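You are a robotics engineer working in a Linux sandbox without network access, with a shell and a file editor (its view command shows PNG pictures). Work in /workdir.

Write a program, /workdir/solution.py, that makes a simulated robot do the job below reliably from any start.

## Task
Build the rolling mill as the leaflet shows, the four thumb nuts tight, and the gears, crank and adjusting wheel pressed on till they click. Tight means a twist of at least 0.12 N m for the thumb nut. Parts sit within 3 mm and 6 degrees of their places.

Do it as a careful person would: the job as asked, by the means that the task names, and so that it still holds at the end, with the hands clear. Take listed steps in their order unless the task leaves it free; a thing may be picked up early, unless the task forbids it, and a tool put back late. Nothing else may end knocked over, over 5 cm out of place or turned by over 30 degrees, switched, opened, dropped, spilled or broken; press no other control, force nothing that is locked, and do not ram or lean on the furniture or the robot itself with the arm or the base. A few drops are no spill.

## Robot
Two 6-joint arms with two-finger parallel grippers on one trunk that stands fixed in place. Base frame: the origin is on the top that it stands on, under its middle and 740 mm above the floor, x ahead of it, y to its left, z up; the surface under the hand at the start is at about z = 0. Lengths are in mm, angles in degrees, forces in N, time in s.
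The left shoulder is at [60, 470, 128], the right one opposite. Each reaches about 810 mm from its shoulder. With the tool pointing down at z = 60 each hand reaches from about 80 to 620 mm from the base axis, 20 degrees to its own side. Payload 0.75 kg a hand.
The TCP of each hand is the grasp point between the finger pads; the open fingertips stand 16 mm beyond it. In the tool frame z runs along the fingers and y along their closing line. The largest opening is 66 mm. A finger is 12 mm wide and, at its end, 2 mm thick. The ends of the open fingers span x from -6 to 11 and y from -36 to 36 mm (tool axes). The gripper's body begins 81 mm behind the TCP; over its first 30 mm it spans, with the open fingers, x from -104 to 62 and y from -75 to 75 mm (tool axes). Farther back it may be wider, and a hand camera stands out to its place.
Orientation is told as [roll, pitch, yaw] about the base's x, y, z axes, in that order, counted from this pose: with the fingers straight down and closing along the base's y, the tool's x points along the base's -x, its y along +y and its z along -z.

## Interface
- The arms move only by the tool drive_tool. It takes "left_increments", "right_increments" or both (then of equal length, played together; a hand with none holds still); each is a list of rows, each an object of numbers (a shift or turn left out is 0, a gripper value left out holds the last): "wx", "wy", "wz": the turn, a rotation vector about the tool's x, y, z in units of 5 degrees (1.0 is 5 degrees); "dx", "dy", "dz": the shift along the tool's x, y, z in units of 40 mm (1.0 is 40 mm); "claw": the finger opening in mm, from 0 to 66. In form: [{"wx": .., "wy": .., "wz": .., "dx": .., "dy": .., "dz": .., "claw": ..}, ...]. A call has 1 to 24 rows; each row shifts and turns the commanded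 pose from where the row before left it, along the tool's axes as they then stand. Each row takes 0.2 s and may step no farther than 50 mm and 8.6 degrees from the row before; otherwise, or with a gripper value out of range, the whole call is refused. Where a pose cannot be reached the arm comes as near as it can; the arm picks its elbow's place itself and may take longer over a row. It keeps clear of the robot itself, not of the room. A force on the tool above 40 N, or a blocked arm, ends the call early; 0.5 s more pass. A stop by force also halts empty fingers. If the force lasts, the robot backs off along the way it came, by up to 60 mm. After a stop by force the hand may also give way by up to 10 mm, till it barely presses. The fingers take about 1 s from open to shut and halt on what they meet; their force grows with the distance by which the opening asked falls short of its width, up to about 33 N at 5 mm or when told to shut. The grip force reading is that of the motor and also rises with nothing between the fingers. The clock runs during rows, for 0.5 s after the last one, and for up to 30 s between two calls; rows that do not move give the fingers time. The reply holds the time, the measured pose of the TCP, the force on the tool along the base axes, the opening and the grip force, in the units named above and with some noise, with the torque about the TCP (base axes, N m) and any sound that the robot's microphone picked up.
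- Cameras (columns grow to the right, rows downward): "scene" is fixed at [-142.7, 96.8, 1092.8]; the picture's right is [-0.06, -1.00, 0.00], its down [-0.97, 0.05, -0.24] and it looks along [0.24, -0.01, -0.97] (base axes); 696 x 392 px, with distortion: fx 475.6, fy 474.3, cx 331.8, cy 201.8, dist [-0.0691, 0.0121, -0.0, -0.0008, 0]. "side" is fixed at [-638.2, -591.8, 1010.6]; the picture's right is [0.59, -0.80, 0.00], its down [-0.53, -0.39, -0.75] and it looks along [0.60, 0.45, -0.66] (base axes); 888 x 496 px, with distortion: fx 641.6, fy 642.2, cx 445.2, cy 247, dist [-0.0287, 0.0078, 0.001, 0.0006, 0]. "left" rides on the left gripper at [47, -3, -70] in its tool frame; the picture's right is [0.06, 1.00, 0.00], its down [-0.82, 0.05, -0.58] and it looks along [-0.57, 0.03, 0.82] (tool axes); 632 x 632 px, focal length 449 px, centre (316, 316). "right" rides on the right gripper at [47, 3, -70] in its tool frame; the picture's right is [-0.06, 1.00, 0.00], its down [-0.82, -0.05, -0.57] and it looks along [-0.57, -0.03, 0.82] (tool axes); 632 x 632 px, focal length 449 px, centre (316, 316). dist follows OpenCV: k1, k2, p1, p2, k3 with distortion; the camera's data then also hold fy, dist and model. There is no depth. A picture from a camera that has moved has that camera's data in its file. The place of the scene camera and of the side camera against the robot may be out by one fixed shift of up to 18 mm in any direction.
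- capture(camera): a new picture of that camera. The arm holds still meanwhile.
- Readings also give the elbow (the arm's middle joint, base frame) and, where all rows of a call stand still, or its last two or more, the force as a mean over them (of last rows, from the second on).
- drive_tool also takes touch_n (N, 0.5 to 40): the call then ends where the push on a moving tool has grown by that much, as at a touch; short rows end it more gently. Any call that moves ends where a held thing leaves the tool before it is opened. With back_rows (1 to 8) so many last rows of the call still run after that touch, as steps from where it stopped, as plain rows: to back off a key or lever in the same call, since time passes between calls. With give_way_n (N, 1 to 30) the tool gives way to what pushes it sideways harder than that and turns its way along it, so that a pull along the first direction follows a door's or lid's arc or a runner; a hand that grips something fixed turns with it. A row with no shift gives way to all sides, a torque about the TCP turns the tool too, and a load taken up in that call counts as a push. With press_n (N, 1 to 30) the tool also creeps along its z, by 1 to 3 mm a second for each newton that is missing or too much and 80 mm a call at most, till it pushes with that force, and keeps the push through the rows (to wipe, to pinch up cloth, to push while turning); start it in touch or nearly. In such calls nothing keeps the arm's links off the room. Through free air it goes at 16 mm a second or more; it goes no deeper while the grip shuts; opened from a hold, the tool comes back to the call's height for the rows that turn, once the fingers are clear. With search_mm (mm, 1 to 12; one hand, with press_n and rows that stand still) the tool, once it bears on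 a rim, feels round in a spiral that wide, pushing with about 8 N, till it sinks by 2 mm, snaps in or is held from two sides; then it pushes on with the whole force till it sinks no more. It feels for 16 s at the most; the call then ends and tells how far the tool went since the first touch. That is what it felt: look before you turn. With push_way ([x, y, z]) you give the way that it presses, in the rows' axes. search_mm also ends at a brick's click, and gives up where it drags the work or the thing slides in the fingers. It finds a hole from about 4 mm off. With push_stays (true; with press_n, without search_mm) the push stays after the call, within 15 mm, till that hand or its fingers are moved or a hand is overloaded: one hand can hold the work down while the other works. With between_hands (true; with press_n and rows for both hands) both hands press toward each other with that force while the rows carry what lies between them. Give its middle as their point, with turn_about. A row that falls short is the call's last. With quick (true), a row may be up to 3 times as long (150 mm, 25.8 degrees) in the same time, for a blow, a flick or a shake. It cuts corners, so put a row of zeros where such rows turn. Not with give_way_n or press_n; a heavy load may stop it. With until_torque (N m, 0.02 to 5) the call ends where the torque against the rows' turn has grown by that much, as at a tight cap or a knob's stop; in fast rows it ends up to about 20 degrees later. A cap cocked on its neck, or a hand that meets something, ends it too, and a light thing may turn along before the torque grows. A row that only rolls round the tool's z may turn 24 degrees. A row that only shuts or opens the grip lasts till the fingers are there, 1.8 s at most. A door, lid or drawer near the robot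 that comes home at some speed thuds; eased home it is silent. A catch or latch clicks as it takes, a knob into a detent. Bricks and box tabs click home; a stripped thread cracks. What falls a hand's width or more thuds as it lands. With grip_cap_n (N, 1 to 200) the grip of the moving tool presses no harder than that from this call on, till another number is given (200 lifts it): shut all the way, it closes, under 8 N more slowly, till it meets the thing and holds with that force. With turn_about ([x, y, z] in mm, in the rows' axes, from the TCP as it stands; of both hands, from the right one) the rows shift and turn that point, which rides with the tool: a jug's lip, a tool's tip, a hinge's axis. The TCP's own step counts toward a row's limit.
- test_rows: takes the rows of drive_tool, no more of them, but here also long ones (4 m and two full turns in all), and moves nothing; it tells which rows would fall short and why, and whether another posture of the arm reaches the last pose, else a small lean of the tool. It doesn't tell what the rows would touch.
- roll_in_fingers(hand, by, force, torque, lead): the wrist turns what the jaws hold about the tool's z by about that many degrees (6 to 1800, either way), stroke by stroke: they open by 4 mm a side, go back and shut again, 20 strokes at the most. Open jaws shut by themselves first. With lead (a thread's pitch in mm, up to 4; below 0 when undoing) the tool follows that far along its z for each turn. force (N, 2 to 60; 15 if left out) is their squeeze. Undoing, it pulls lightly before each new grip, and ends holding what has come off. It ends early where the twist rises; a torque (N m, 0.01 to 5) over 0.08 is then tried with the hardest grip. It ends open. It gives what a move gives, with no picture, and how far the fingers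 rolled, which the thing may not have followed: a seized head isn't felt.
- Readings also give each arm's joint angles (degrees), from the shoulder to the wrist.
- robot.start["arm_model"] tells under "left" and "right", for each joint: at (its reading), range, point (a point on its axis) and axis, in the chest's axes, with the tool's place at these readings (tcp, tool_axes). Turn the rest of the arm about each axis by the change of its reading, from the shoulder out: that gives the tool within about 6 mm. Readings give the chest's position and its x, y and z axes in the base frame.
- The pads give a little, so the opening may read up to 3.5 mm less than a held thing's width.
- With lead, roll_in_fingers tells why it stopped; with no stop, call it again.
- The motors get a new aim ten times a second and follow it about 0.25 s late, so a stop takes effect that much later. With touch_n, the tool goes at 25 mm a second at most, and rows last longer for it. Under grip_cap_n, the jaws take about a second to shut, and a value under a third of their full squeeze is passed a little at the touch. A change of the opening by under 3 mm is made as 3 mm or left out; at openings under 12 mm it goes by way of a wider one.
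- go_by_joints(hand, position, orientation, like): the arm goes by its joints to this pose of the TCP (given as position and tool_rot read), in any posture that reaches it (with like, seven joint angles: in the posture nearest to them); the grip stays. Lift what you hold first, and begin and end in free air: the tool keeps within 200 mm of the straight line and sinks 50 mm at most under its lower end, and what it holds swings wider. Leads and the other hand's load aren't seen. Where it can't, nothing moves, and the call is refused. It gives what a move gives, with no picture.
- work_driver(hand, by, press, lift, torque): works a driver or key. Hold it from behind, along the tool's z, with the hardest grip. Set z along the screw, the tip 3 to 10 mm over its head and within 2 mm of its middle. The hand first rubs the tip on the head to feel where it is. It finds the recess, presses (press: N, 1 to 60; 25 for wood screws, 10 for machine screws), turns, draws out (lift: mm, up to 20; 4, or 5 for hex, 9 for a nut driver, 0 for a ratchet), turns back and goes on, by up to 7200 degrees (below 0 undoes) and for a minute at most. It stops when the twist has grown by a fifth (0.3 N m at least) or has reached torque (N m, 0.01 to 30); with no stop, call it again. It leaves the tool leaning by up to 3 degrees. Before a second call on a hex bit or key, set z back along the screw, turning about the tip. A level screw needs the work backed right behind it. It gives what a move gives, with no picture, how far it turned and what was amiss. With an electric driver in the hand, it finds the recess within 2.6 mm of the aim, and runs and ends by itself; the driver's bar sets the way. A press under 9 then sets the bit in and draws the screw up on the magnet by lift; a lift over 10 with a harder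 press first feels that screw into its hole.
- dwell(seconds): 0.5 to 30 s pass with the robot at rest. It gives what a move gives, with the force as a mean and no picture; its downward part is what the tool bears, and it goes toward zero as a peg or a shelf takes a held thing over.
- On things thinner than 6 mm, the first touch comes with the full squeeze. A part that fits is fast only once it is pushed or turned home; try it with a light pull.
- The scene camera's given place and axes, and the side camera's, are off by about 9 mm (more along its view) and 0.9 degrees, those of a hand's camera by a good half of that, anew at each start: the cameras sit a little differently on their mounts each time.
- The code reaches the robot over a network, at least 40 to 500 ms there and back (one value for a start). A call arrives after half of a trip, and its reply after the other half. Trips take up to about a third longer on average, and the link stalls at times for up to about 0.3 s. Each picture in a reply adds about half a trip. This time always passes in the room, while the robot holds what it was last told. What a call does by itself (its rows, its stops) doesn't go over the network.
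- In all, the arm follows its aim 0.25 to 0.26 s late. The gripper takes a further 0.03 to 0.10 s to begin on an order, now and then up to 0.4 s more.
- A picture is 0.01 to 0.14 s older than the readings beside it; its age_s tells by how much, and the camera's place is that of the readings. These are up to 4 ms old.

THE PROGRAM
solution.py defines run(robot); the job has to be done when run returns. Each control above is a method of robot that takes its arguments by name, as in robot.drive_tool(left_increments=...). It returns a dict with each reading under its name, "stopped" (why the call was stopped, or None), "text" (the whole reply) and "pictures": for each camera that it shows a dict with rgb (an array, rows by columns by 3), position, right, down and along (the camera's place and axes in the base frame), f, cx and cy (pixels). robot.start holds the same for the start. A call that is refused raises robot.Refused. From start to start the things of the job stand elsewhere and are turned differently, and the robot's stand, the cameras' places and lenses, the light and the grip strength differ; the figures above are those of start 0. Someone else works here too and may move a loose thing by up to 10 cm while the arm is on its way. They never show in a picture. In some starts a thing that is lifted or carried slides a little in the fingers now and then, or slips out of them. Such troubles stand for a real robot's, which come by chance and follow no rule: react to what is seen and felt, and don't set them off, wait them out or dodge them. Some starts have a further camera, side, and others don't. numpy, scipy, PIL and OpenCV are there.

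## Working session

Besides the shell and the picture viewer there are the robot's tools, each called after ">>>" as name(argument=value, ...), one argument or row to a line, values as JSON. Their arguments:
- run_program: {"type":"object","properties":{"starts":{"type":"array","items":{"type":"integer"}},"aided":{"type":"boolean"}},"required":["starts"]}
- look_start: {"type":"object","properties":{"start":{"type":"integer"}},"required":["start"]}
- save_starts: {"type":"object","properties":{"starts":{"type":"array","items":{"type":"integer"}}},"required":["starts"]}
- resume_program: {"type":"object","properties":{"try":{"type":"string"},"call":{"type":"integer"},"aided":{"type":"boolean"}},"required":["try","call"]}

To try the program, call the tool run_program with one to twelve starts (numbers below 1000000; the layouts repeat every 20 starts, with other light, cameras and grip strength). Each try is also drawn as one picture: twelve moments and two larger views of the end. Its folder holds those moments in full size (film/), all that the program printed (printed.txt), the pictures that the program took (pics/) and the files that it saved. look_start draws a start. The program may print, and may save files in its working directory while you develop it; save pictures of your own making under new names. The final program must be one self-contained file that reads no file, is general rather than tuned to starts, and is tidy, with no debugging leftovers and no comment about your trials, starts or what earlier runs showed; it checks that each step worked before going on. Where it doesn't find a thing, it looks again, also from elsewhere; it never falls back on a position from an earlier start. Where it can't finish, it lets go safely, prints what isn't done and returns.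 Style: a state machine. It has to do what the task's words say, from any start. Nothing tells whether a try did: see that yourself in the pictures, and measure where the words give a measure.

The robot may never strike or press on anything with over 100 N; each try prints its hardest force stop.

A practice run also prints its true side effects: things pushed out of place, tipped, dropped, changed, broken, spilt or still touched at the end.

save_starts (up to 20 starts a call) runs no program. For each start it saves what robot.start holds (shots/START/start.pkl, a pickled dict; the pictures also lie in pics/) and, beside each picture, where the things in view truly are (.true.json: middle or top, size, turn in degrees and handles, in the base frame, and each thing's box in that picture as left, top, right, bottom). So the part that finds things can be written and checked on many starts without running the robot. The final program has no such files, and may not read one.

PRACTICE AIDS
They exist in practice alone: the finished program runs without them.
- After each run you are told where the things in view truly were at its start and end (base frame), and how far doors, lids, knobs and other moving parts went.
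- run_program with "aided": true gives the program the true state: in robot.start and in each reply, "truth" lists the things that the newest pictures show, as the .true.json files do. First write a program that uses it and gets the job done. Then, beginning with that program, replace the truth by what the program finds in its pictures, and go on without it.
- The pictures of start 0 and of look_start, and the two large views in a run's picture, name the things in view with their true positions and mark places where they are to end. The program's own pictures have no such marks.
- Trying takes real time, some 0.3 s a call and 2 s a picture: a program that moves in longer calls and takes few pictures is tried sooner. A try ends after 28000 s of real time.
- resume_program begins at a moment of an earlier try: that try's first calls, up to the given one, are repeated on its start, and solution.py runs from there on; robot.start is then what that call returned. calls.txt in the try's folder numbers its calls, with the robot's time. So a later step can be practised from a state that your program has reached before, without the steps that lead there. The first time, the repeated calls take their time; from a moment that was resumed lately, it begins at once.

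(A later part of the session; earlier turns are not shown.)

```bash
cd /workdir && cat src/90_machine*
```

```text
# ---------------------------------------------------------------- the state machine

HELD_DOUBT = spread(1.5, 0.4, 1.5, 1.5, 3.0, 1.5)
SEATED_DOUBT = spread(0.5, 0.5, 1.5, 0.7, 0.7, 0.7)
LEEWAY = {"lay": (2.5, 2.5), "screw": (2.5, 2.5), "press": (2.5, 4.5), "rest": (9, 3)}  # across and along the seat's axis
FULL_ROLL = 160
BINDING, TIGHT = 0.16, 0.24  # N m; a reading of the twist includes up to 0.1 of the wrist's friction
HARDEST_PUSH = 34.0
PATIENCE = 8
# A push in the seat's axes, and the axis to rock about, if any.
WRIGGLES = (((0, 0, -2), None), ((0, 0, -4), None), ((-2, 0, -4), None), ((0, 0, -4), Y), ((0, 0, -4), X),
            ((2, 0, -4), None), ((0, 2, -4), None), ((0, -2, -4), None), ((-1, 0, -6), Y), ((-1, 0, -6), X))


def repeats(pose, earlier):
    return sum(gap < 8 and angle < 20 for gap, angle in (apart(pose, other) for other in earlier))


class Assembly:
    """Takes the leaflet's steps in order.  Each state is a method that returns the next one.

    survey > choose > reach > grasp > carry > align > insert > gauge > release > check > choose ... > finish
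    A nut goes from gauge by screw, rounds of stroke, lift and regrip, and tighten to release.
    A push fit goes by press, a gear by shift_grip before that, and one that sticks by wriggle.
    A part that has fallen over goes from grasp, and a nut that is upside down from gauge and
    turn_over, by set_upright and put_down back to search.
    A setback in any state leads to recover, from there back into the step, to put_down or to
    search, and to give_up if a step has too many.
    """

    def __init__(self, robot):
        self.robot, self.bench, self.steps = robot, Bench(robot), leaflet()
        self.hand = self.bench.hands["left"]
        self.part = self.grip = self.seat = self.origin = None
        self.setbacks, self.rounds, self.tried, self.foiled = 0, 0, [], []
        self.surveyed = self.bound = self.fast = False

    def run(self, state):
        while state is not None:
            try:
                state = state()
            except (Setback, self.robot.Refused) as setback:
                print(f"Setback in {state.__name__}: {setback}")
                self.setbacks += 1
                state = self.recover if self.setbacks <= PATIENCE else self.give_up

    # -------- planning

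    @property
    def step(self):
        return self.steps[0]

    def use(self, hand):
        if hand is not self.hand:
            self.bench.park(self.hand)
        self.hand = hand

    def awkwardness(self, hand, poses, width, but=None, roll=0):
        """How crowded some poses of a hand are, how nearly they straighten elbow and wrist, and how far they twist the wrist."""
        cost = sum(self.bench.crowding(hand, pose, hand.hull(width), but) for pose in poses)
        if np.isinf(cost):
            return cost
        postures = np.array([hand.posture(pose) for pose in poses])
        cost += np.sum(np.maximum([36, 45] - np.abs(postures[:, [2, 4]]), 0) ** 2 / [10, 40])
        return cost + np.sum((postures[0, [3, 5]] - [0, hand.joints.sign * roll]) ** 2) / 1600

    def sweep(self, hand):
        """The ends of the longest range over which a hand's wrist may roll at the step's seat."""
        rolls = np.arange(-FULL_ROLL, FULL_ROLL + 1, 20)
        angles = hand.joints.solve(self.bench.frame.pose @ self.step.seat @ DOWNWARD @ shift(z=-FINGERTIP), False)
        if angles is None:
            raise Setback(f"a post is out of the {hand.side} arm's reach")
        postures = [np.r_[(angles - hand.joints.local)[:5], hand.joints.sign * roll] for roll in rolls]
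        gaps = self.bench.clearances(hand, postures, BODY)[:, 1:].min(axis=1)
        clear = gaps >= min(6, np.median(gaps))
        runs = [rolls[list(run)] for free, run in itertools.groupby(range(len(rolls)), clear.__getitem__) if free]
        return max(runs, key=len)[[0, -1]]

    def best_seat(self, hand, grip):
        """Of the step's equal seats, the one that suits a grip best, and its awkwardness."""
        step, options = self.step, []
        roll = self.sweep(hand)[0] + 15 if step.manner == "screw" else 0
        for seat in (step.seat @ spin for spin in alike(step.kind)):
            poses = [self.bench.frame.pose @ seat @ shift(z=height) @ grip for height in (step.early, step.reach + 8)]
            options.append((self.awkwardness(hand, poses, HOLDS[step.kind].width + 8, self.part, roll), seat))
        return min(options, key=lambda option: option[0])

    def risk(self, hand, part, grip):
        """How far the open fingers would run into things beside a fallen part, and how often this grip has been tried."""
        tool, hull = part.pose @ grip.pose, hand.hull(min(grip.width + 8, 66))
        postures = [hand.posture(shift(*height * rise(tool)) @ tool) for height in (0, 5, 12, 24, 40, 55, 70)]
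        if any(posture is None for posture in postures):
            return np.inf
        gaps = np.minimum(self.bench.clearances(hand, postures, hull).min(axis=0),
                          self.bench.clearances(hand, postures[-3:], hand.hull(66)).max(axis=0))
        gaps[1] += TRAY_FLOOR + 1 - min(part.kind.shape.lowest(part.pose), TRAY_FLOOR)
        return 60 * np.sum(np.maximum(1.5 - gaps, 0) ** 2) + 400 * repeats(tool, self.tried)

    def picks(self, pose, fallen, seat_costs):
        """The grips on the step's part as it lies, each with what it costs to bring the part where it is to go."""
        kind, detour = self.step.kind, min(cost for cost, _ in seat_costs) + 250 + 500 * len(self.tried)
        if not fallen or tilt_of(pose) < 22:
            for spin, (cost, upright) in itertools.product(alike(kind), seat_costs):
                yield cost, Grip(spin @ upright, HOLDS[kind].width)
        for grip in righting_grips(kind, pose) if fallen else ():
            yield detour + best_rest(kind, grip.pose)[0], grip

    def best_pick(self, hand):
        """The loose part of the step's kind that suits a hand best, and the grip on it; None if it reaches none."""
        loose = self.bench.loose(self.step.kind)
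        seat_costs = [(self.best_seat(hand, upright)[0], upright) for upright in HOLDS[self.step.kind].grips()]
        for parts in ([part for part in loose if part.parent is self.bench.frame or part.fallen and len(self.tried) < 6], loose):
            options = [(cost + self.awkwardness(hand, [part.pose @ grip.pose], grip.width + 14, part)
                        + (self.risk(hand, part, grip) if part.fallen else 400 * repeats(part.pose @ grip.pose, self.foiled)),
                        part, grip)
                       for part in parts for cost, grip in self.picks(part.pose, part.fallen, seat_costs)]
            cost, *pick = min(options, key=lambda option: option[0], default=(np.inf,))
            if np.isfinite(cost):
                return pick
        return None

    # -------- where the part is

    @property
    def lift_way(self):
        """The way along which the part is approached and lifted."""
        return self.origin[:3, 2] if tilt_of(self.origin) > 60 and not self.grip.righting else rise(self.origin @ self.grip.pose)

    def before_grip(self, height):
        """The tool's pose so far short of its grip on the part."""
        return shift(*height * self.lift_way) @ self.part.pose @ self.grip.pose

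    def before_seat(self, height):
        """The tool's pose that holds the part so far short of its seat."""
        return self.bench.frame.pose @ self.seat @ shift(z=height) @ inverse(self.part.local)

    def off_seat(self):
        """Where the part is, in its seat's axes."""
        return to_twist(inverse(self.bench.frame.pose @ self.seat) @ self.part.pose)

    def before_nut(self, height):
        """The tool's pose, rolled back for a stroke, so far short of its grip on the nut on its thread."""
        return self.bench.frame.pose @ self.seat @ shift(z=max(self.off_seat()[2] - 3, 1) + height) @ self.grip.pose

    @property
    def way(self):
        return -(self.bench.frame.pose @ self.seat)[:3, 2]

    @property
    def guided(self):
        """Whether the part is on its posts or its shaft."""
        if self.seat is None or self.part not in self.bench.things:
            return False
        return np.hypot(*self.off_seat()[:2]) < (20 if self.step.manner == "press" else 12) and self.off_seat()[2] < self.step.reach + 2

    @property
    def gripped(self):
        return -5 < self.hand.width - self.grip.width < 2.5

    @property
    def held_doubt(self):
        return carried(self.grip.pose) @ HELD_DOUBT @ carried(self.grip.pose).T

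    @property
    def askew(self):
        """Whether the part has swung round between the pads."""
        return apart(self.part.local @ self.grip.pose, np.eye(4))[1] > 6

    @property
    def fits_back(self):
        """Whether the held part came from the bench, and the hand has as much room to set it back as it had to take it."""
        then, now = (self.bench.crowding(self.hand, self.origin @ grip) for grip in (self.grip.pose, inverse(self.part.local)))
        return self.origin[2, 3] < 40 and now < then + 100 and not self.grip.righting

    def lost(self, why):
        self.bench.forget(self.part)
        return Setback(f"the {self.part.kind.name} {why}")

    def spot(self):
        """A new look at the part where it lies."""
        if not self.bench.sight(self.bench.view(self.hand), self.hand, self.part, self.part.lying(PUSHED_DOUBT)):
            raise self.lost("is not where it was")

    def feel(self, view):
        """Sees how the part lies in the fingers, where it may have slid."""
        self.part.fade(1.0, 0.05 * self.held_doubt)
        if not (self.gripped and self.bench.sight(view, self.hand, self.part, 6 * self.held_doubt)):
            raise Setback(f"the {self.part.kind.name} is not seen in the fingers")

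    def watch(self):
        """A new look at the held part and at the mill."""
        view = self.bench.view(self.hand)
        self.feel(view)
        self.bench.sight_mill(view, self.hand)

    def lean(self, force):
        """Pushes with a force in the seat's axes, from the point on its axis that the part has reached."""
        posture = self.hand.posture(self.before_seat(self.off_seat()[2]), self.hand.wanted)
        self.hand.bear((self.bench.frame.pose @ self.seat)[:3, :3] @ force, posture)

    def rock(self, axis):
        """Tilts the part to and fro about an axis of its seat, under the push that it bears."""
        place = self.bench.frame.pose @ self.seat @ shift(z=self.off_seat()[2])
        angles = 2.5 * np.sin(np.linspace(0, 2 * np.pi, 13)[1:])
        self.hand.follow([place @ turn(axis, angle) @ inverse(self.part.local) for angle in angles], learn=0)

    def draw_off(self):
        self.hand.retreat((self.off_seat()[2] - self.step.reach - 12) * self.way)

    # -------- states: fetching a part

    def survey(self):
        """Finds the frame and the parts, and learns each arm's errors."""
        for side in ("right", "left"):
            self.use(self.bench.hands[side])
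            self.bench.calibrate(self.hand)
            self.bench.take_stock(self.hand)
        self.surveyed = True
        return self.search

    def search(self):
        """Looks for missing parts, from new sides after each setback."""
        bench = self.bench
        for spot in bench.lookouts():
            if not any(map(bench.missing, STOCK)):
                break
            self.use(bench.hands["left" if spot[1] > 0 else "right"])
            bench.look_for_strays(self.hand, spot, self.setbacks)
        bench.tumbled &= any(map(bench.missing, STOCK))
        return self.choose

    def choose(self):
        """Picks the part for the next step and the way to grip it."""
        self.part, self.seat, self.fast = None, None, False
        if not self.steps:
            return self.finish
        hand = self.bench.hands[self.step.side]
        pick = self.best_pick(hand)
        if pick is None and self.step.manner == "screw":
            self.steps.insert(0, handover("right" if hand.side == "left" else "left"))
            return self.choose
        if pick is None:
            raise Setback(f"there is no {self.step.kind.name} within reach")
        self.use(hand)
        self.part, self.grip = pick
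        self.origin = self.part.pose
        if self.part.fallen:
            self.tried.append(self.origin @ self.grip.pose)
        return self.reach if len(self.tried) <= PATIENCE + 2 else self.give_up

    def reach(self):
        """Brings the open fingers down round the part, looking again on the way."""
        bench, hand, part = self.bench, self.hand, self.part
        self.foiled.append(self.before_grip(0))
        bench.travel(hand, bench.roomiest(hand, [self.before_grip(height) for height in (70, 55, 44, 36)], 66), 66)
        part.fade(1.0, part.lying(spread(2, 2, 0, 0, 0, 3)))
        self.spot()
        hand.grip(min(self.grip.width + (9 if part.fallen else 14), 66))
        hand.glide(self.before_grip(30), step=8)
        hand.creep([self.before_grip(23)])
        self.spot()
        hand.creep([self.before_grip(height) for height in (16, 9, 4, 0)])
        self.foiled.pop()
        return self.grasp

    def grasp(self):
        """Shuts the fingers on the part, lifts it, and sees how it lies in them."""
        hand, part = self.hand, self.part
        hand.grip(0)
        if not self.gripped:
            raise self.lost("is not between the fingers")
        self.origin, hand.held, hand.heard = part.pose, part, ""
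        part.attach(hand.tool, inverse(self.grip.pose), self.held_doubt)
        hand.glide(shift(*30 * self.lift_way) @ hand.tool.pose)
        hand.tool.fade(0.7, 0.5 * SLACK_DOUBT)
        self.feel(self.bench.view(hand))
        return self.set_upright if self.grip.righting else self.carry

    def set_upright(self):
        """Finds a free place where the held part can be set down as near to upright as may be, and be taken again with ease."""
        hand, kind, grip = self.hand, self.part.kind, inverse(self.part.local)
        rest = best_rest(kind, grip)[1]
        lying = toppled(kind, rest)
        picks = self.picks(lying, True, [(0, upright) for upright in HOLDS[kind].grips()])
        sequels = sorted(picks, key=lambda pick: pick[0])[:10]

        def cost(place):
            again = min(later + self.awkwardness(hand, [raised(place @ lying @ other.pose, 20)], 66) for later, other in sequels)
            return again + self.awkwardness(hand, [raised(place @ rest @ grip, z) for z in (6, 42)], hand.width)

        places = [shift(x, y * hand.joints.sign) @ turn(Z, angle) for x, y in CLEARINGS for angle in range(0, 360, 20)]
        self.origin, self.seat, self.part.fallen = min(places, key=cost) @ rest, None, True
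        self.grip = Grip(grip, self.grip.width, True)
        return self.put_down

    # -------- states: building it in

    def carry(self):
        """Takes the part to just before its place."""
        bench, hand = self.bench, self.hand
        self.seat, self.rounds = self.best_seat(hand, inverse(self.part.local))[1], 0
        bench.travel(hand, bench.roomiest(hand, [self.before_seat(self.step.reach + spare) for spare in (28, 22, 16, 11, 6)]))
        return self.align

    def align(self):
        """Lines the part up as it advances to just before its guide."""
        hand, stroke = self.hand, self.step.stroke
        for tries_left in (3, 2, 1, 0):
            for gaps in ((78, 56, 36, 22, 16, 12), (9, 6, 3.5, 1.2)):
                self.watch()
                hand.creep([self.before_seat(stroke + gap) for gap in gaps if stroke + gap < self.off_seat()[2] - 1])
            if size(self.off_seat()[:2] / self.step.play) < 1 or not tries_left:
                return self.insert
            hand.glide(self.before_seat(stroke + 20), step=8, learn=0)

    def insert(self):
        """Slides the part along its guide to its seat."""
        step = self.step
        self.hand.feed(self.before_seat(step.stroke - 6 if step.manner == "screw" else step.early), self.way, step.lag)
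        return self.gauge

    def gauge(self):
        """Sees how far in the part has got."""
        step = self.step
        if step.manner == "press" and self.hand.clicked:
            return self.press
        self.watch()
        height = self.off_seat()[2]
        if step.manner == "screw":
            return self.turn_over if height < step.stroke - 3.5 else self.screw
        if step.manner == "press" and height < (5, 5, 8)[self.rounds]:
            return self.shift_grip if step.kind is GEAR else self.press
        if step.manner == "press" and self.rounds < 2:
            return self.wriggle
        if step.manner != "press" and height < step.early + np.clip(step.stroke / 4, 4, 8):
            return self.release
        self.hand.relax()
        raise Setback(f"the {step.kind.name} is held up on its way in")

    def turn_over(self):
        """Draws off a nut that passes over its thread, as it does when it is upside down."""
        self.draw_off()
        self.part.attach(self.hand.tool, self.part.local @ NUT_OVER, self.held_doubt)
        return self.set_upright

    def wriggle(self):
        """Works on a part that sticks on its shaft, in one way after another, and keeps to a way while it slides."""
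        self.rounds += 1
        for force, axis in WRIGGLES:
            height = np.inf
            while self.off_seat()[2] < height - 1:
                height = self.off_seat()[2]
                if self.hand.clicked or height < 3:
                    return self.gauge
                self.lean(force)
                if axis is not None:
                    self.rock(axis)
        self.lean((0, 0, 0))
        return self.gauge

    def shift_grip(self):
        """Moves the fingertips from a gear's rim to its face, where they neither slip nor meet the blocks."""
        hand, height = self.hand, self.off_seat()[2]
        hand.relax()
        hand.grip(HOLDS[GEAR].width + 8)
        self.part.local = self.part.local @ shift(z=HOLDS[GEAR].tip - GEAR_FACE)
        hand.glide(self.before_seat(height + 19), step=6, learn=0)
        hand.creep([self.before_seat(height + gap) for gap in (14, 10, 6.5, 3.5)])
        hand.grip(HUB_WIDTH + 2.5)
        hand.feed(self.before_seat(0), self.way)
        return self.press

    def press(self):
        """Pushes harder and harder till the part clicks home, but not on once the mill gives way."""
        hand = self.hand
        for force in range(2, 40, 2):
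            off = self.off_seat()
            if hand.clicked or -hand.felt @ self.way > HARDEST_PUSH or off[2] < -4.5 or np.hypot(*off[:2]) > 9:
                break
            self.lean((0, 0, -force))
        hand.relax()
        self.fast = hand.clicked
        if not self.fast:
            raise Setback(f"the {self.part.kind.name} does not click")
        return self.release

    def screw(self):
        """Leaves the nut to its thread."""
        self.hand.bear(1.5 * self.way)
        self.part.attach(self.bench.frame, self.seat @ shift(z=self.step.stroke - 1), SEATED_DOUBT)
        self.hand.held = None
        return self.stroke

    def stroke(self):
        """Turns the nut till the wrist is at its end or the nut binds; slowly where it may."""
        hand, self.rounds = self.hand, self.rounds + 1
        if self.rounds > 16:
            self.rounds = 0
            raise Setback("the thumb nut does not come tight")
        pace = 8 if self.off_seat()[2] < 2.4 else 24
        self.bound = "torque" in (hand.roll(self.sweep(hand)[1] - hand.rolled, pace, until_torque=BINDING) or "")
        return self.lift

    def lift(self):
        """Opens the fingers and takes them up off the nut."""
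        hand = self.hand
        hand.grip(HOLDS[NUT].width + 12)
        hand.rest()
        hand.glide(raised(hand.tool.pose, 16), learn=0)
        hand.tool.fade(0.7, 0.5 * SLACK_DOUBT)
        return self.regrip

    def regrip(self):
        """Rolls the hand back above the nut, sees how far that has got, and takes it again."""
        bench, hand = self.bench, self.hand
        bench.travel(hand, self.before_nut(22), claw=HOLDS[NUT].width + 12)
        view = bench.view(hand)
        self.part.fade(1.0, spread(0.1, 0.1, 1.5, 0.1, 0.1, 0))
        bench.sight_mill(view, hand)
        if not bench.sight(view, hand, self.part, 9 * SEATED_DOUBT) or np.hypot(*self.off_seat()[:2]) > 3:
            return self.check
        hand.creep([self.before_nut(height) for height in (15, 8, 3.5, 0)])
        hand.grip(0)
        if not self.gripped:
            raise Setback("the thumb nut is not between the fingers")
        return self.tighten if self.bound else self.stroke

    def tighten(self):
        """Twists a nut that has bound as hard as the pads can, which they do only as they climb a ridge of it."""
        hand, proofs = self.hand, 0
        for _ in range(14):
            hand.roll(4.5, 2)
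            proofs += hand.twist > TIGHT
            self.fast = proofs > 1 and self.off_seat()[2] < 3
            if self.fast:
                return self.release
        return self.stroke

    def release(self):
        """Lets go of the part, and backs the fingers off along its guide."""
        hand, part, step = self.hand, self.part, self.step
        height = self.off_seat()[2]
        if hand.held:
            if step.manner != "press":
                hand.relax()
            stays = step.manner in ("screw", "press") and not self.fast
            part.attach(self.bench.frame, self.seat @ shift(z=height * stays), SEATED_DOUBT)
        hand.held, part.fallen = None, False
        hand.grip(HOLDS[part.kind].width + 10)
        hand.glide(shift(*-max(step.reach + 8 - height, 20) * self.way) @ hand.tool.pose)
        hand.tool.fade(0.7, 0.5 * SLACK_DOUBT)
        return self.check

    def check(self):
        """Sees that the part sits in its place; a click or a tight twist counts for more than a poor picture."""
        part, manner, seen, placed = self.part, self.step.manner, False, False
        self.hand.grip(66)
        for _ in self.bench.inspect(self.hand, part, 9 * SEATED_DOUBT):
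            off, (across, along) = self.off_seat(), LEEWAY[manner]
            seen, placed = off[2] > -6, size(off[:2]) < across and abs(off[2]) < along
            if placed or manner != "lay":
                break
        if self.fast:
            if not placed:
                part.attach(self.bench.frame, self.seat, SEATED_DOUBT)
        elif not seen:
            raise self.lost("is not seen in its place")
        elif not placed or manner in ("screw", "press"):
            raise Setback(f"the {part.kind.name} is not home")
        part.built_in, self.setbacks, self.tried, self.foiled = manner != "rest", 0, [], []
        self.steps.pop(0)
        return self.choose

    def finish(self):
        self.bench.park(self.hand)
        print("The rolling mill is built.")

    # -------- states: setbacks

    def recover(self):
        """Backs the hand off; then goes on with the part that it still holds, or sees where that has got to."""
        bench, hand, part = self.bench, self.hand, self.part
        hand.rest()
        if hand.held and self.guided:
            self.fast = self.step.manner == "press" and hand.clicked
            if self.fast or not self.gripped:
                return self.release
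        if hand.held and not self.gripped:
            hand.held = None
            bench.forget(part)
        if hand.held is None and hand.width < 60:
            hand.grip(min(max(hand.width, 22) + 10, 66))
        if hand.held and self.guided:
            self.draw_off()
        elif hand.tool.pose[2, 3] < 220:
            with contextlib.suppress(Setback):
                hand.retreat(-25 * hand.tool.pose[:3, 2])
        if not self.surveyed:
            return self.survey
        unsure = bench.frame_moved
        if unsure:
            bench.calibrate(hand)
        if hand.held and self.setbacks % 3 and not (self.grip.righting or self.askew):
            return self.carry
        if hand.held:
            return self.put_down if self.fits_back else self.set_upright
        if self.guided and self.step.manner == "screw" and not self.fast:
            return self.regrip
        return self.check if self.guided and (unsure or self.fast) else self.search

    def put_down(self):
        """Sets the held part on its new place, or back where it came from."""
        hand, part, up = self.hand, self.part, self.lift_way
        place = self.origin @ inverse(part.local)
        self.bench.travel(hand, shift(*36 * up) @ place)
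        hand.creep([shift(*height * up) @ place for height in (24, 14)])
        hand.feed(shift(*-2 * up) @ place, -up)
        hand.relax()
        hand.grip(min(hand.width + 12, 66))
        hand.held = None
        part.attach(None, self.origin, RESTING_DOUBT)
        if part.fallen:
            self.bench.forget(part)
        hand.glide(shift(*40 * up) @ place)
        return self.search

    def give_up(self):
        """Lets go safely, takes the hand clear, and tells what is left to do."""
        hand = self.hand
        hand.rest()
        with contextlib.suppress(Setback, self.robot.Refused):
            if hand.held and self.gripped:
                if self.guided:
                    self.draw_off()
                if not self.fits_back:
                    self.set_upright()
                self.put_down()
        with contextlib.suppress(Setback, self.robot.Refused):
            hand.grip(min(hand.width + 12, 66))
            hand.retreat(-25 * hand.tool.pose[:3, 2])
            self.bench.park(hand)
        left = [step.kind.name for step in self.steps if step.manner != "rest"]
        print("Not done: " + ", ".join(left) if left else "The rolling mill is built, but the arm is not parked.")


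def run(robot):
    assembly = Assembly(robot)
    assembly.run(assembly.survey)
```

```bash
cd /workdir && cat src/60_hand.py src/80_steps.py
```

```text
# ---------------------------------------------------------------- one arm with its gripper and camera

LENS = shift(47, 0, -70) @ turn(Y, -35.1) @ turn(Z, 90)
LENS_SKEW = 3.43
MOUNT_DOUBT = spread(4, 4, 7, 0.5, 0.5, 0.5)
SLACK_DOUBT = spread(0.5, 0.5, 0.5, 0.12, 0.12, 0.12)
FINGERTIP, PAD = 17.0, 3.0
# A finger's corners: far side at the root, both ends of the tip, and the outer edge that faces the camera.
FINGER = np.array([(-23.6, 6.2, -44), (-1.1, -0.1, 17.6), (7.6, -0.1, 17.6), (8.7, 1.9, 17.6), (15, 15.8, -14)])
# Balls (middle and radius) that cover a finger's wide root, and the gripper's body with its camera.
ROOT = np.array([(x, radius, z, radius) for far, z, radius in ((-8, -30, 11), (-11, -55, 16), (-15, -76, 20)) for x in (far, 7)])
BODY = np.array([(x, y, -98, 20) for x in (-18, 8) for y in range(-58, 59, 29)]
                + [(0, 0, -135, 40), (0, 0, -170, 38), (0, 0, -205, 45), (-55, 0, -118, 26), (-88, 0, -118, 30),
                   (49, 0, -72, 14)])
HAND_WEIGHT = 4.6
HELD_UP, BLOCKED = 12.0, 18.0  # N
FAR_SHORT = 16.0
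LEAST_PLAY = np.array([0.23, 0.12, 0.1, 0.08, 0.1, 0.25])


class Setback(Exception):
    """A step did not go as planned."""


def finger_corners(width):
    return [(FINGER + [0, width / 2, 0]) * [1, side, 1] for side in (-1, 1)]


class Hand:
    """Moves an arm so that its true pose, not just its command, gets where it is wanted."""

    def __init__(self, robot, side, belief):
        self.robot, self.side = robot, side
        sign = 1 if side == "right" else -1
        self.joints = Joints(belief, sign)
        self.tool = Node(belief, self.joints, np.eye(4), SLACK_DOUBT)
        self.camera = Node(belief, self.tool, turn(Z, sign * LENS_SKEW) @ LENS, MOUNT_DOUBT)
        self.held = None
        self.heard = ""
        self.mounted = False
        self.note(robot.start)
        self.last_look = self.joints.read
        # A joint is commanded beyond where it is wanted: by its sag, by the `slack` of its friction, by a learned `lead`.
        self.slack, self.lead = np.zeros(6), np.zeros(6)
        self.rest()

    def note(self, reply):
        """Takes in the readings of a reply."""
        angles = np.delete(reply[self.side + "_joint angles"], 2)
        pose = shift(*reply[self.side + "_position"])
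        pose[:3, :3] = Rotation.from_euler("xyz", reply[self.side + "_tool_rot"], degrees=True).as_matrix()
        self.joints.read = self.refined(angles, pose @ DOWNWARD)
        self.width = reply[self.side + "_grip_width"]
        self.felt = np.array(reply[self.side + "_wrist_force"])
        self.twist = -np.array(reply[self.side + "_wrist_torque"]) @ (pose @ DOWNWARD)[:3, 2]
        self.listen(reply)
        return reply

    def listen(self, reply):
        self.heard += "".join(line for line in reply["text"].splitlines() if "heard" in line)

    @property
    def clicked(self):
        return "snap" in self.heard or "click" in self.heard

    def refined(self, angles, pose):
        """Joint readings, made as fine as the reading of the tool's pose."""
        now = self.joints.place(angles)
        scale = np.array([1, 1, 1, 2, 2, 2])
        rates = scale[:, None] * (carried(inverse(now)) @ self.joints.screws(angles))
        return angles + np.linalg.solve(rates.T @ rates + 0.02 * np.eye(6), rates.T @ (scale * to_twist(inverse(now) @ pose)))

    def posture(self, pose, like=None):
        """The readings at which the tool truly has a pose; None where it can't get there."""
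        target = pose @ inverse(self.tool.local)
        angles = self.joints.solve(target, False)
        if angles is None:
            return None
        if like is not None:
            angles = self.joints.nearest(target, like)
        elif abs(angles[3]) > 90:
            angles = self.joints.solve(target, True)
        angles = angles - self.joints.local
        free = np.all((angles > JOINT_RANGE[0] + 3) & (angles < JOINT_RANGE[1] - 3)) and angles[2] > 22
        return angles if free else None

    def pose_at(self, posture):
        return self.joints.place(posture + self.joints.local) @ self.tool.local

    def hull(self, width=None):
        """Balls (middle and radius, in the tool's axes) that cover the hand and what it holds."""
        width, points = self.width if width is None else width, []
        roots = [(ROOT + [0, width / 2, 0, 0]) * [1, side, 1, 1] for side in (-1, 1)]
        for corners in finger_corners(width):
            points += [np.linspace(corners[a], corners[b], 6) for a, b in ((1, 0), (3, 4))]
        if self.held is not None:
            edges = self.held.kind.shape.table[:, :3]
            points.append(apply(self.held.local, edges[::len(edges) // 40]))
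        points = np.vstack(points)
        return np.vstack([BODY, *roots, np.column_stack([points, np.ones(len(points))])])

    def sag(self, posture):
        weight = 0 if self.held is None else self.held.kind.weight
        return self.joints.yielding(posture, -HAND_WEIGHT * Z, 100) + self.joints.yielding(posture, -weight * Z - self.force)

    def play(self, posture):
        """How far each joint's command may stray before the joint follows it."""
        return LEAST_PLAY + 0.6 * np.abs(self.joints.yielding(posture, -HAND_WEIGHT * Z, 100))

    def rest(self):
        """Where the command is no longer known, takes it to be the one that holds the arm as it stands."""
        self.wanted, self.force, self.adrift = self.joints.read, np.zeros(3), True
        self.aim = self.joints.place(self.wanted - self.sag(self.wanted) + self.slack + self.lead)

    def resume(self):
        """Lifts the arm a little by an order that is not relative, so that its command is known again."""
        angles = self.posture(raised(self.tool.pose, 8), self.joints.read)
        if angles is None:
            angles = self.joints.read
        slack = np.clip(angles - self.joints.read, -self.play(angles), self.play(angles))
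        command = angles - self.sag(angles) + slack
        aim = self.joints.place(command)
        orientation = Rotation.from_matrix((aim @ DOWNWARD)[:3, :3]).as_euler("xyz", degrees=True)
        with contextlib.suppress(self.robot.Refused):
            self.note(self.robot.go_by_joints(hand=self.side, position=aim[:3, 3].tolist(),
                                              orientation=orientation.tolist(), like=np.insert(command, 2, 0).tolist()))
            self.aim, self.wanted, self.slack, self.lead, self.adrift = aim, angles, slack, np.zeros(6), False
            self.catch_up()

    def send(self, rows, **options):
        """Plays rows, and tells why they were cut short, if they were."""
        for first in range(0, len(rows), 24):
            reply = self.note(self.robot.drive_tool(**{self.side + "_increments": rows[first:first + 24]}, **options))
            if reply["stopped"] or "out of reach" in reply["text"]:
                self.rest()
                return reply["stopped"] or "out of reach"
        return None

    def drive(self, rows):
        stop = self.send(rows)
        if stop:
            raise Setback(f"the {self.side} arm was stopped: {stop}")

    @property
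    def rolled(self):
        return self.joints.sign * self.joints.read[5]

    def roll(self, angle, pace, **options):
        """Rolls the hand round what is between its pads, so many degrees a row."""
        count = int(abs(angle) / pace) + 1
        stop = self.send([{"wz": float(angle) / count / 5}] * count, turn_about=[PAD, 0, 0], **options)
        self.rest()
        return stop

    def rows_to(self, posture):
        """The rows that command the arm on to a posture."""
        self.wanted = posture
        aim = self.joints.place(posture - self.sag(posture) + self.slack + self.lead)
        gap, angle = apart(self.aim, aim)
        count = int(max(gap / 49, angle / 8.4)) + 1
        rows = []
        for pose in [between(self.aim, aim, (k + 1) / count) for k in range(count)]:
            twist = to_twist(inverse(self.aim) @ pose) / [40, 40, 40, 5, 5, 5]
            rows.append(dict(zip(("dx", "dy", "dz", "wx", "wy", "wz"), twist.tolist())))
            self.aim = pose
        return rows

    def steer(self, postures, claw=None, learn=1.0):
        """Plays a path, and learns a share of how far the joints trail at its end."""
        rows = []
        for posture in postures:
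            play = self.play(posture)
            self.slack = np.clip(self.slack + 2 * (posture - self.wanted), -play, play)
            rows += self.rows_to(posture)
        if claw is not None:
            rows[0]["claw"] = float(claw)
        self.drive(rows + [{}])
        if learn and apart(self.pose_at(self.wanted), self.tool.pose)[0] > FAR_SHORT:
            raise self.blocked()
        self.catch_up(learn)

    def blocked(self):
        self.relax()
        return Setback(f"something is in the {self.side} hand's way")

    def settle(self):
        """Waits for the hand, which drifts on unread for a while after the wrist has been nearly straight."""
        self.note(self.robot.dwell(seconds=3.5))
        self.catch_up()

    def catch_up(self, share=1.0):
        trail = share * (self.wanted - self.joints.read)
        self.lead, self.wanted = np.clip(self.lead + trail, -4, 4), self.wanted - trail

    def follow(self, poses, learn=1.0):
        postures = [self.wanted]
        for pose in poses:
            postures.append(self.posture(pose, postures[-1]))
            if postures[-1] is None:
                raise Setback(f"a pose is out of the {self.side} arm's reach")
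        self.steer(postures[1:], learn=learn)

    def glide(self, goal, step=15, learn=1.0):
        """Goes straight to a pose."""
        start = self.pose_at(self.wanted)
        gap, angle = apart(start, goal)
        count = int(max(gap / step, angle / 6)) + 1
        self.follow([between(start, goal, (k + 1) / count) for k in range(count)], learn)

    def retreat(self, move):
        """Draws the hand back by a shift, as nearly straight as the joints allow."""
        start, postures = self.joints.place(self.wanted), [self.wanted]
        for share in np.linspace(0, 1, int(size(move) / 6) + 2)[1:]:
            angles = self.joints.nearest(shift(*share * move) @ start, postures[-1])
            if angles is not None:
                postures.append(np.clip(angles, JOINT_RANGE[0] + 3, JOINT_RANGE[1] - 3))
        self.steer(postures, learn=0)

    def creep(self, goals):
        """Steps through poses in free air.  The joints stick at rest, so only a steady advance homes in on a line."""
        for goal in goals:
            self.glide(goal, learn=0.6)
            if -self.felt @ goal[:3, 2] > BLOCKED:
                raise self.blocked()

    def feed(self, goal, way, lag=np.inf):
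        """Goes to a pose along a direction, in touch with a guide, till it is there, is held up, or trails by `lag`."""
        left = (goal - self.pose_at(self.wanted))[:3, 3] @ way
        for step in itertools.chain((2.5, 2.5, 5), itertools.repeat(12)):
            left -= np.clip(left - 1, 2.5, min(step, lag))
            self.glide(shift(*-left * way) @ goal, step=4, learn=0)
            short = (goal - self.tool.pose)[:3, 3] @ way
            if -self.felt @ way > HELD_UP or short < 1 or short > left + lag or left < -9:
                return

    def bear(self, force, posture=None):
        """Presses with a force, in a posture or else where it has got to."""
        before, rows = self.force, []
        for self.force in np.linspace(before, force, 4)[1:]:
            rows += self.rows_to(self.joints.read if posture is None else posture)
        self.drive(rows + [{}, {}])

    def relax(self):
        self.bear(np.zeros(3))

    def grip(self, width):
        self.drive([{"claw": float(width)}, {}])

    def photo(self):
        """A picture of this hand's camera, and the joint readings that go with it."""
        reply = self.robot.capture(camera=self.side)
        self.listen(reply)
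        picture = reply["pictures"][self.side]
        pose = shift(*picture["position"])
        pose[:3, :3] = Rotation.from_matrix(np.column_stack([picture[way] for way in ("right", "down", "along")])).as_matrix()
        self.joints.read = self.refined(self.joints.read, pose @ inverse(turn(Z, self.joints.sign * LENS_SKEW) @ LENS))
        return picture, self.joints.read

    def view(self, picture, read):
        """A picture as a view from where the camera is believed to have been, with the fingers masked."""
        kept = np.exp(-np.abs(read - self.last_look).sum() / 80)
        self.joints.read = self.last_look = read
        self.tool.local = from_twist(kept * to_twist(self.tool.local))
        self.tool.fade(kept, (1 - kept ** 2) * SLACK_DOUBT)
        view = View(picture, self.camera.pose)
        for corners, side in zip(finger_corners(self.width), (-1, 1)):
            outline = view.project(apply(self.tool.pose, np.vstack([corners, corners[-1] + [0, side * 80, 0]])))
            below = [[outline[-1, 0], 1500], outline[0] + 3 * (outline[0] - outline[1])]
            polygon = np.vstack([outline, below]).astype(np.int32)
            cv2.fillPoly(view.blind, [polygon], 1)
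            cv2.polylines(view.blind, [polygon], True, 1, 9)
        return view

    def find_mount(self, picture):
        """Learns from the outline of the open fingers how the camera sits on the gripper."""
        fingers = Shape(2.0)
        for corners in finger_corners(self.width):
            for a, b in ((0, 1), (1, 2), (3, 4)):
                fingers.line(corners[a], corners[b])
        view = View(picture, self.camera.pose)
        _, known, noise = self.tool.belief.relation(self.camera, self.tool)
        starts = [self.tool.pose @ shift(*offset) for offset in itertools.product((-9, 0, 9), repeat=3)]
        rough = max((view.locate(fingers, start, 0.5 * (known + noise)) for start in starts), key=lambda fit: fit.score)
        fit = view.fit(fingers, self.tool.pose, known + noise, rough.pose, (1.5, 1, 1, 0.8))
        self.mounted = fit.score > 0.68
        if self.mounted:
            self.tool.belief.learn(self.camera, self.tool, fit)


# ---------------------------------------------------------------- the leaflet

@dataclasses.dataclass
class Grip:
    """The tool's pose in a part's axes, the part's width there, and whether it serves only to set the part upright."""
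    pose: np.ndarray
    width: float
    righting: bool = False


@dataclasses.dataclass
class Hold:
    """How a kind of part is gripped: its width, the fingertips' height on it, and the tool's possible turns."""
    width: float
    tip: float
    bearings: tuple = (0,)
    pitches: tuple = (0,)

    def grips(self):
        """The tool's poses in the part's axes."""
        return [shift(z=self.tip + 4.2 * abs(np.sin(np.radians(pitch)))) @ turn(Z, bearing) @ turn(Y, pitch)
                @ DOWNWARD @ shift(-PAD, 0, -FINGERTIP) for bearing, pitch in itertools.product(self.bearings, self.pitches)]


HOLDS = {BEARING: Hold(18, 4, (90, -90)), SPACER: Hold(18, 16.5, (90, -90)), PRESSURE: Hold(18, 12, (90, -90)),
         YOKE: Hold(30, 2, (0, 180)), PLAIN: Hold(32, -5, (180,)), GROOVED: Hold(32, -5, (180,)), NUT: Hold(21, 2.5),
         GEAR: Hold(32, 1.3, pitches=(14, 20, 27, 34)), CRANK: Hold(HUB_WIDTH, 3, (180, 162, 198), (14, 20, 27, 34)),
         WHEEL: Hold(44, 13, pitches=(0, -12, -22, 12, 22))}


def round_nips(middle, width):
    return [(shift(*middle) @ turn(Z, angle), width) for angle in range(0, 180, 15)]


def block_nips(height):
    return [(shift(z=height / 2), 60)] + [(shift(0, y, height / 2) @ way, width) for y in (-13, 13)
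                                          for way, width in ((turn(Z, 90), 18), (turn(X, 90), height))]


# The places at which the fingers can take a part that has fallen over: they close along y, on so wide a piece.
NIPS = {BEARING: block_nips(20), SPACER: block_nips(33), PRESSURE: block_nips(21),
        YOKE: [(shift(x, 0, 6), width) for x, width in ((-40, 60), (0, 30), (40, 60))],
        PLAIN: [(shift(), 32)], GROOVED: [(shift(), 32)], NUT: round_nips((0, 0, 7), 21) + [(shift(z=7) @ turn(X, 90), 14)],
        GEAR: round_nips((0, 0, 5), 32), WHEEL: round_nips((0, 0, 18), 44) + round_nips((0, 0, 6), 20),
        CRANK: round_nips((0, 0, 7), HUB_WIDTH) + round_nips((46.8, 0, 30), 15.6)}


def righting_grips(kind, pose):
    """The grips on a fallen part that come from above."""
    for (nip, width), pitch, roll in itertools.product(NIPS[kind], range(0, 360, 12), (0, 180)):
        grip = nip @ turn(Y, pitch) @ turn(Z, roll) @ shift(-PAD, 0, 3 - FINGERTIP)
        if tilt_of(pose @ grip) > 128:
            yield Grip(grip, width, True)


def best_rest(kind, grip):
    """The most upright pose on the origin in which a grip can set a part down, and how much work that leaves."""
    options = []
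    for pitch in range(-46, 39, 6):
        pose = kind.shape.grounded(turn(Y, pitch) @ DOWNWARD @ inverse(grip))
        tilt, height = tilt_of(pose), apply(pose, kind.shape.middle)[2]
        tips = apply(pose @ grip, FINGER[1:3])[:, 2].min()
        options.append((700 * round(tilt / 90) + 0.4 * wrapped(tilt, 90) ** 2 + 12 * height + 40 * min(tips - 1, 0) ** 2
                        + 0.02 * pitch ** 2, pose))
    return min(options, key=lambda option: option[0])


def toppled(kind, pose):
    """The pose into which a part tips when it is let go: with its steepest axis upright."""
    axis = max([*pose[:3, :3].T, *-pose[:3, :3].T], key=lambda axis: axis[2])
    return kind.shape.grounded(from_twist(np.r_[0, 0, 0, np.degrees(cross(axis, Z))]) @ pose)


def rise(tool):
    """The most upward way that runs between the fingers."""
    return unit(Z - tool[2, 1] * tool[:3, 1])


@dataclasses.dataclass(eq=False)
class Step:
    """A part goes along its own -z to a seat in the frame's axes, where it is laid, screwed, pressed or handed over.

    It is guided over the last `stroke` of that way, is clear of everything at `reach`, and is let
    go `early` where the fingers have no room to go on.  It has to meet its guide within `play`,
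    and the hand may trail its command by `lag` on the way.
    """
    kind: Kind
    side: str
    seat: np.ndarray
    stroke: float
    reach: float
    early: float = 0.0
    manner: str = "lay"
    play: tuple = (1.1, 1.1)
    lag: float = np.inf


def over_posts(kind, x, level, early=0.0):
    return Step(kind, "left", shift(x, 0, level), POST_TOP - level, POST_TOP - level, early)


def into_bearings(kind, level):
    return Step(kind, "right", shift(z=level), 16, POST_TOP + 16 - level, play=(0.6, 1.5))


def onto_thread(x, y):
    return Step(NUT, "right" if x > 0 else "left", shift(x, y, NUT_SEAT), POST_TOP - NUT_SEAT, 15, manner="screw", lag=6)


def onto_shaft(kind, start, tip, level):
    return Step(kind, "right", shift(start, 0, level) @ turn(Y, 90), tip - start, tip - start, manner="press", lag=3)


def handover(side):
    """Rests a nut on the yoke, where both hands reach it."""
    return Step(NUT, side, shift(25, 0, YOKE_TOP), 0, 22, manner="rest")


def leaflet():
    return [over_posts(BEARING, 40, 50), over_posts(BEARING, -40, 50), into_bearings(PLAIN, LOWER_AXIS),
            over_posts(SPACER, 40, 70, 1.0), over_posts(SPACER, -40, 70, 1.0), into_bearings(GROOVED, UPPER_AXIS),
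            over_posts(PRESSURE, 40, 103, 4.5), over_posts(PRESSURE, -40, 103, 4.5), over_posts(YOKE, 0, 124),
            *(onto_thread(x, y) for x, y in POSTS),
            onto_shaft(GEAR, 51, 81.5, LOWER_AXIS), onto_shaft(GEAR, 51, 64.7, UPPER_AXIS),
            onto_shaft(CRANK, 65, 81.5, LOWER_AXIS), Step(WHEEL, "right", shift(z=144), 12, 12, manner="press")]


def alike(kind):
    """The turns about its z that are all one to a round part; any other part is built in as it was packed."""
    return [turn(Z, angle) for angle in range(0, 360, 360 if kind.period >= 180 else int(kind.period) or 15)]
```

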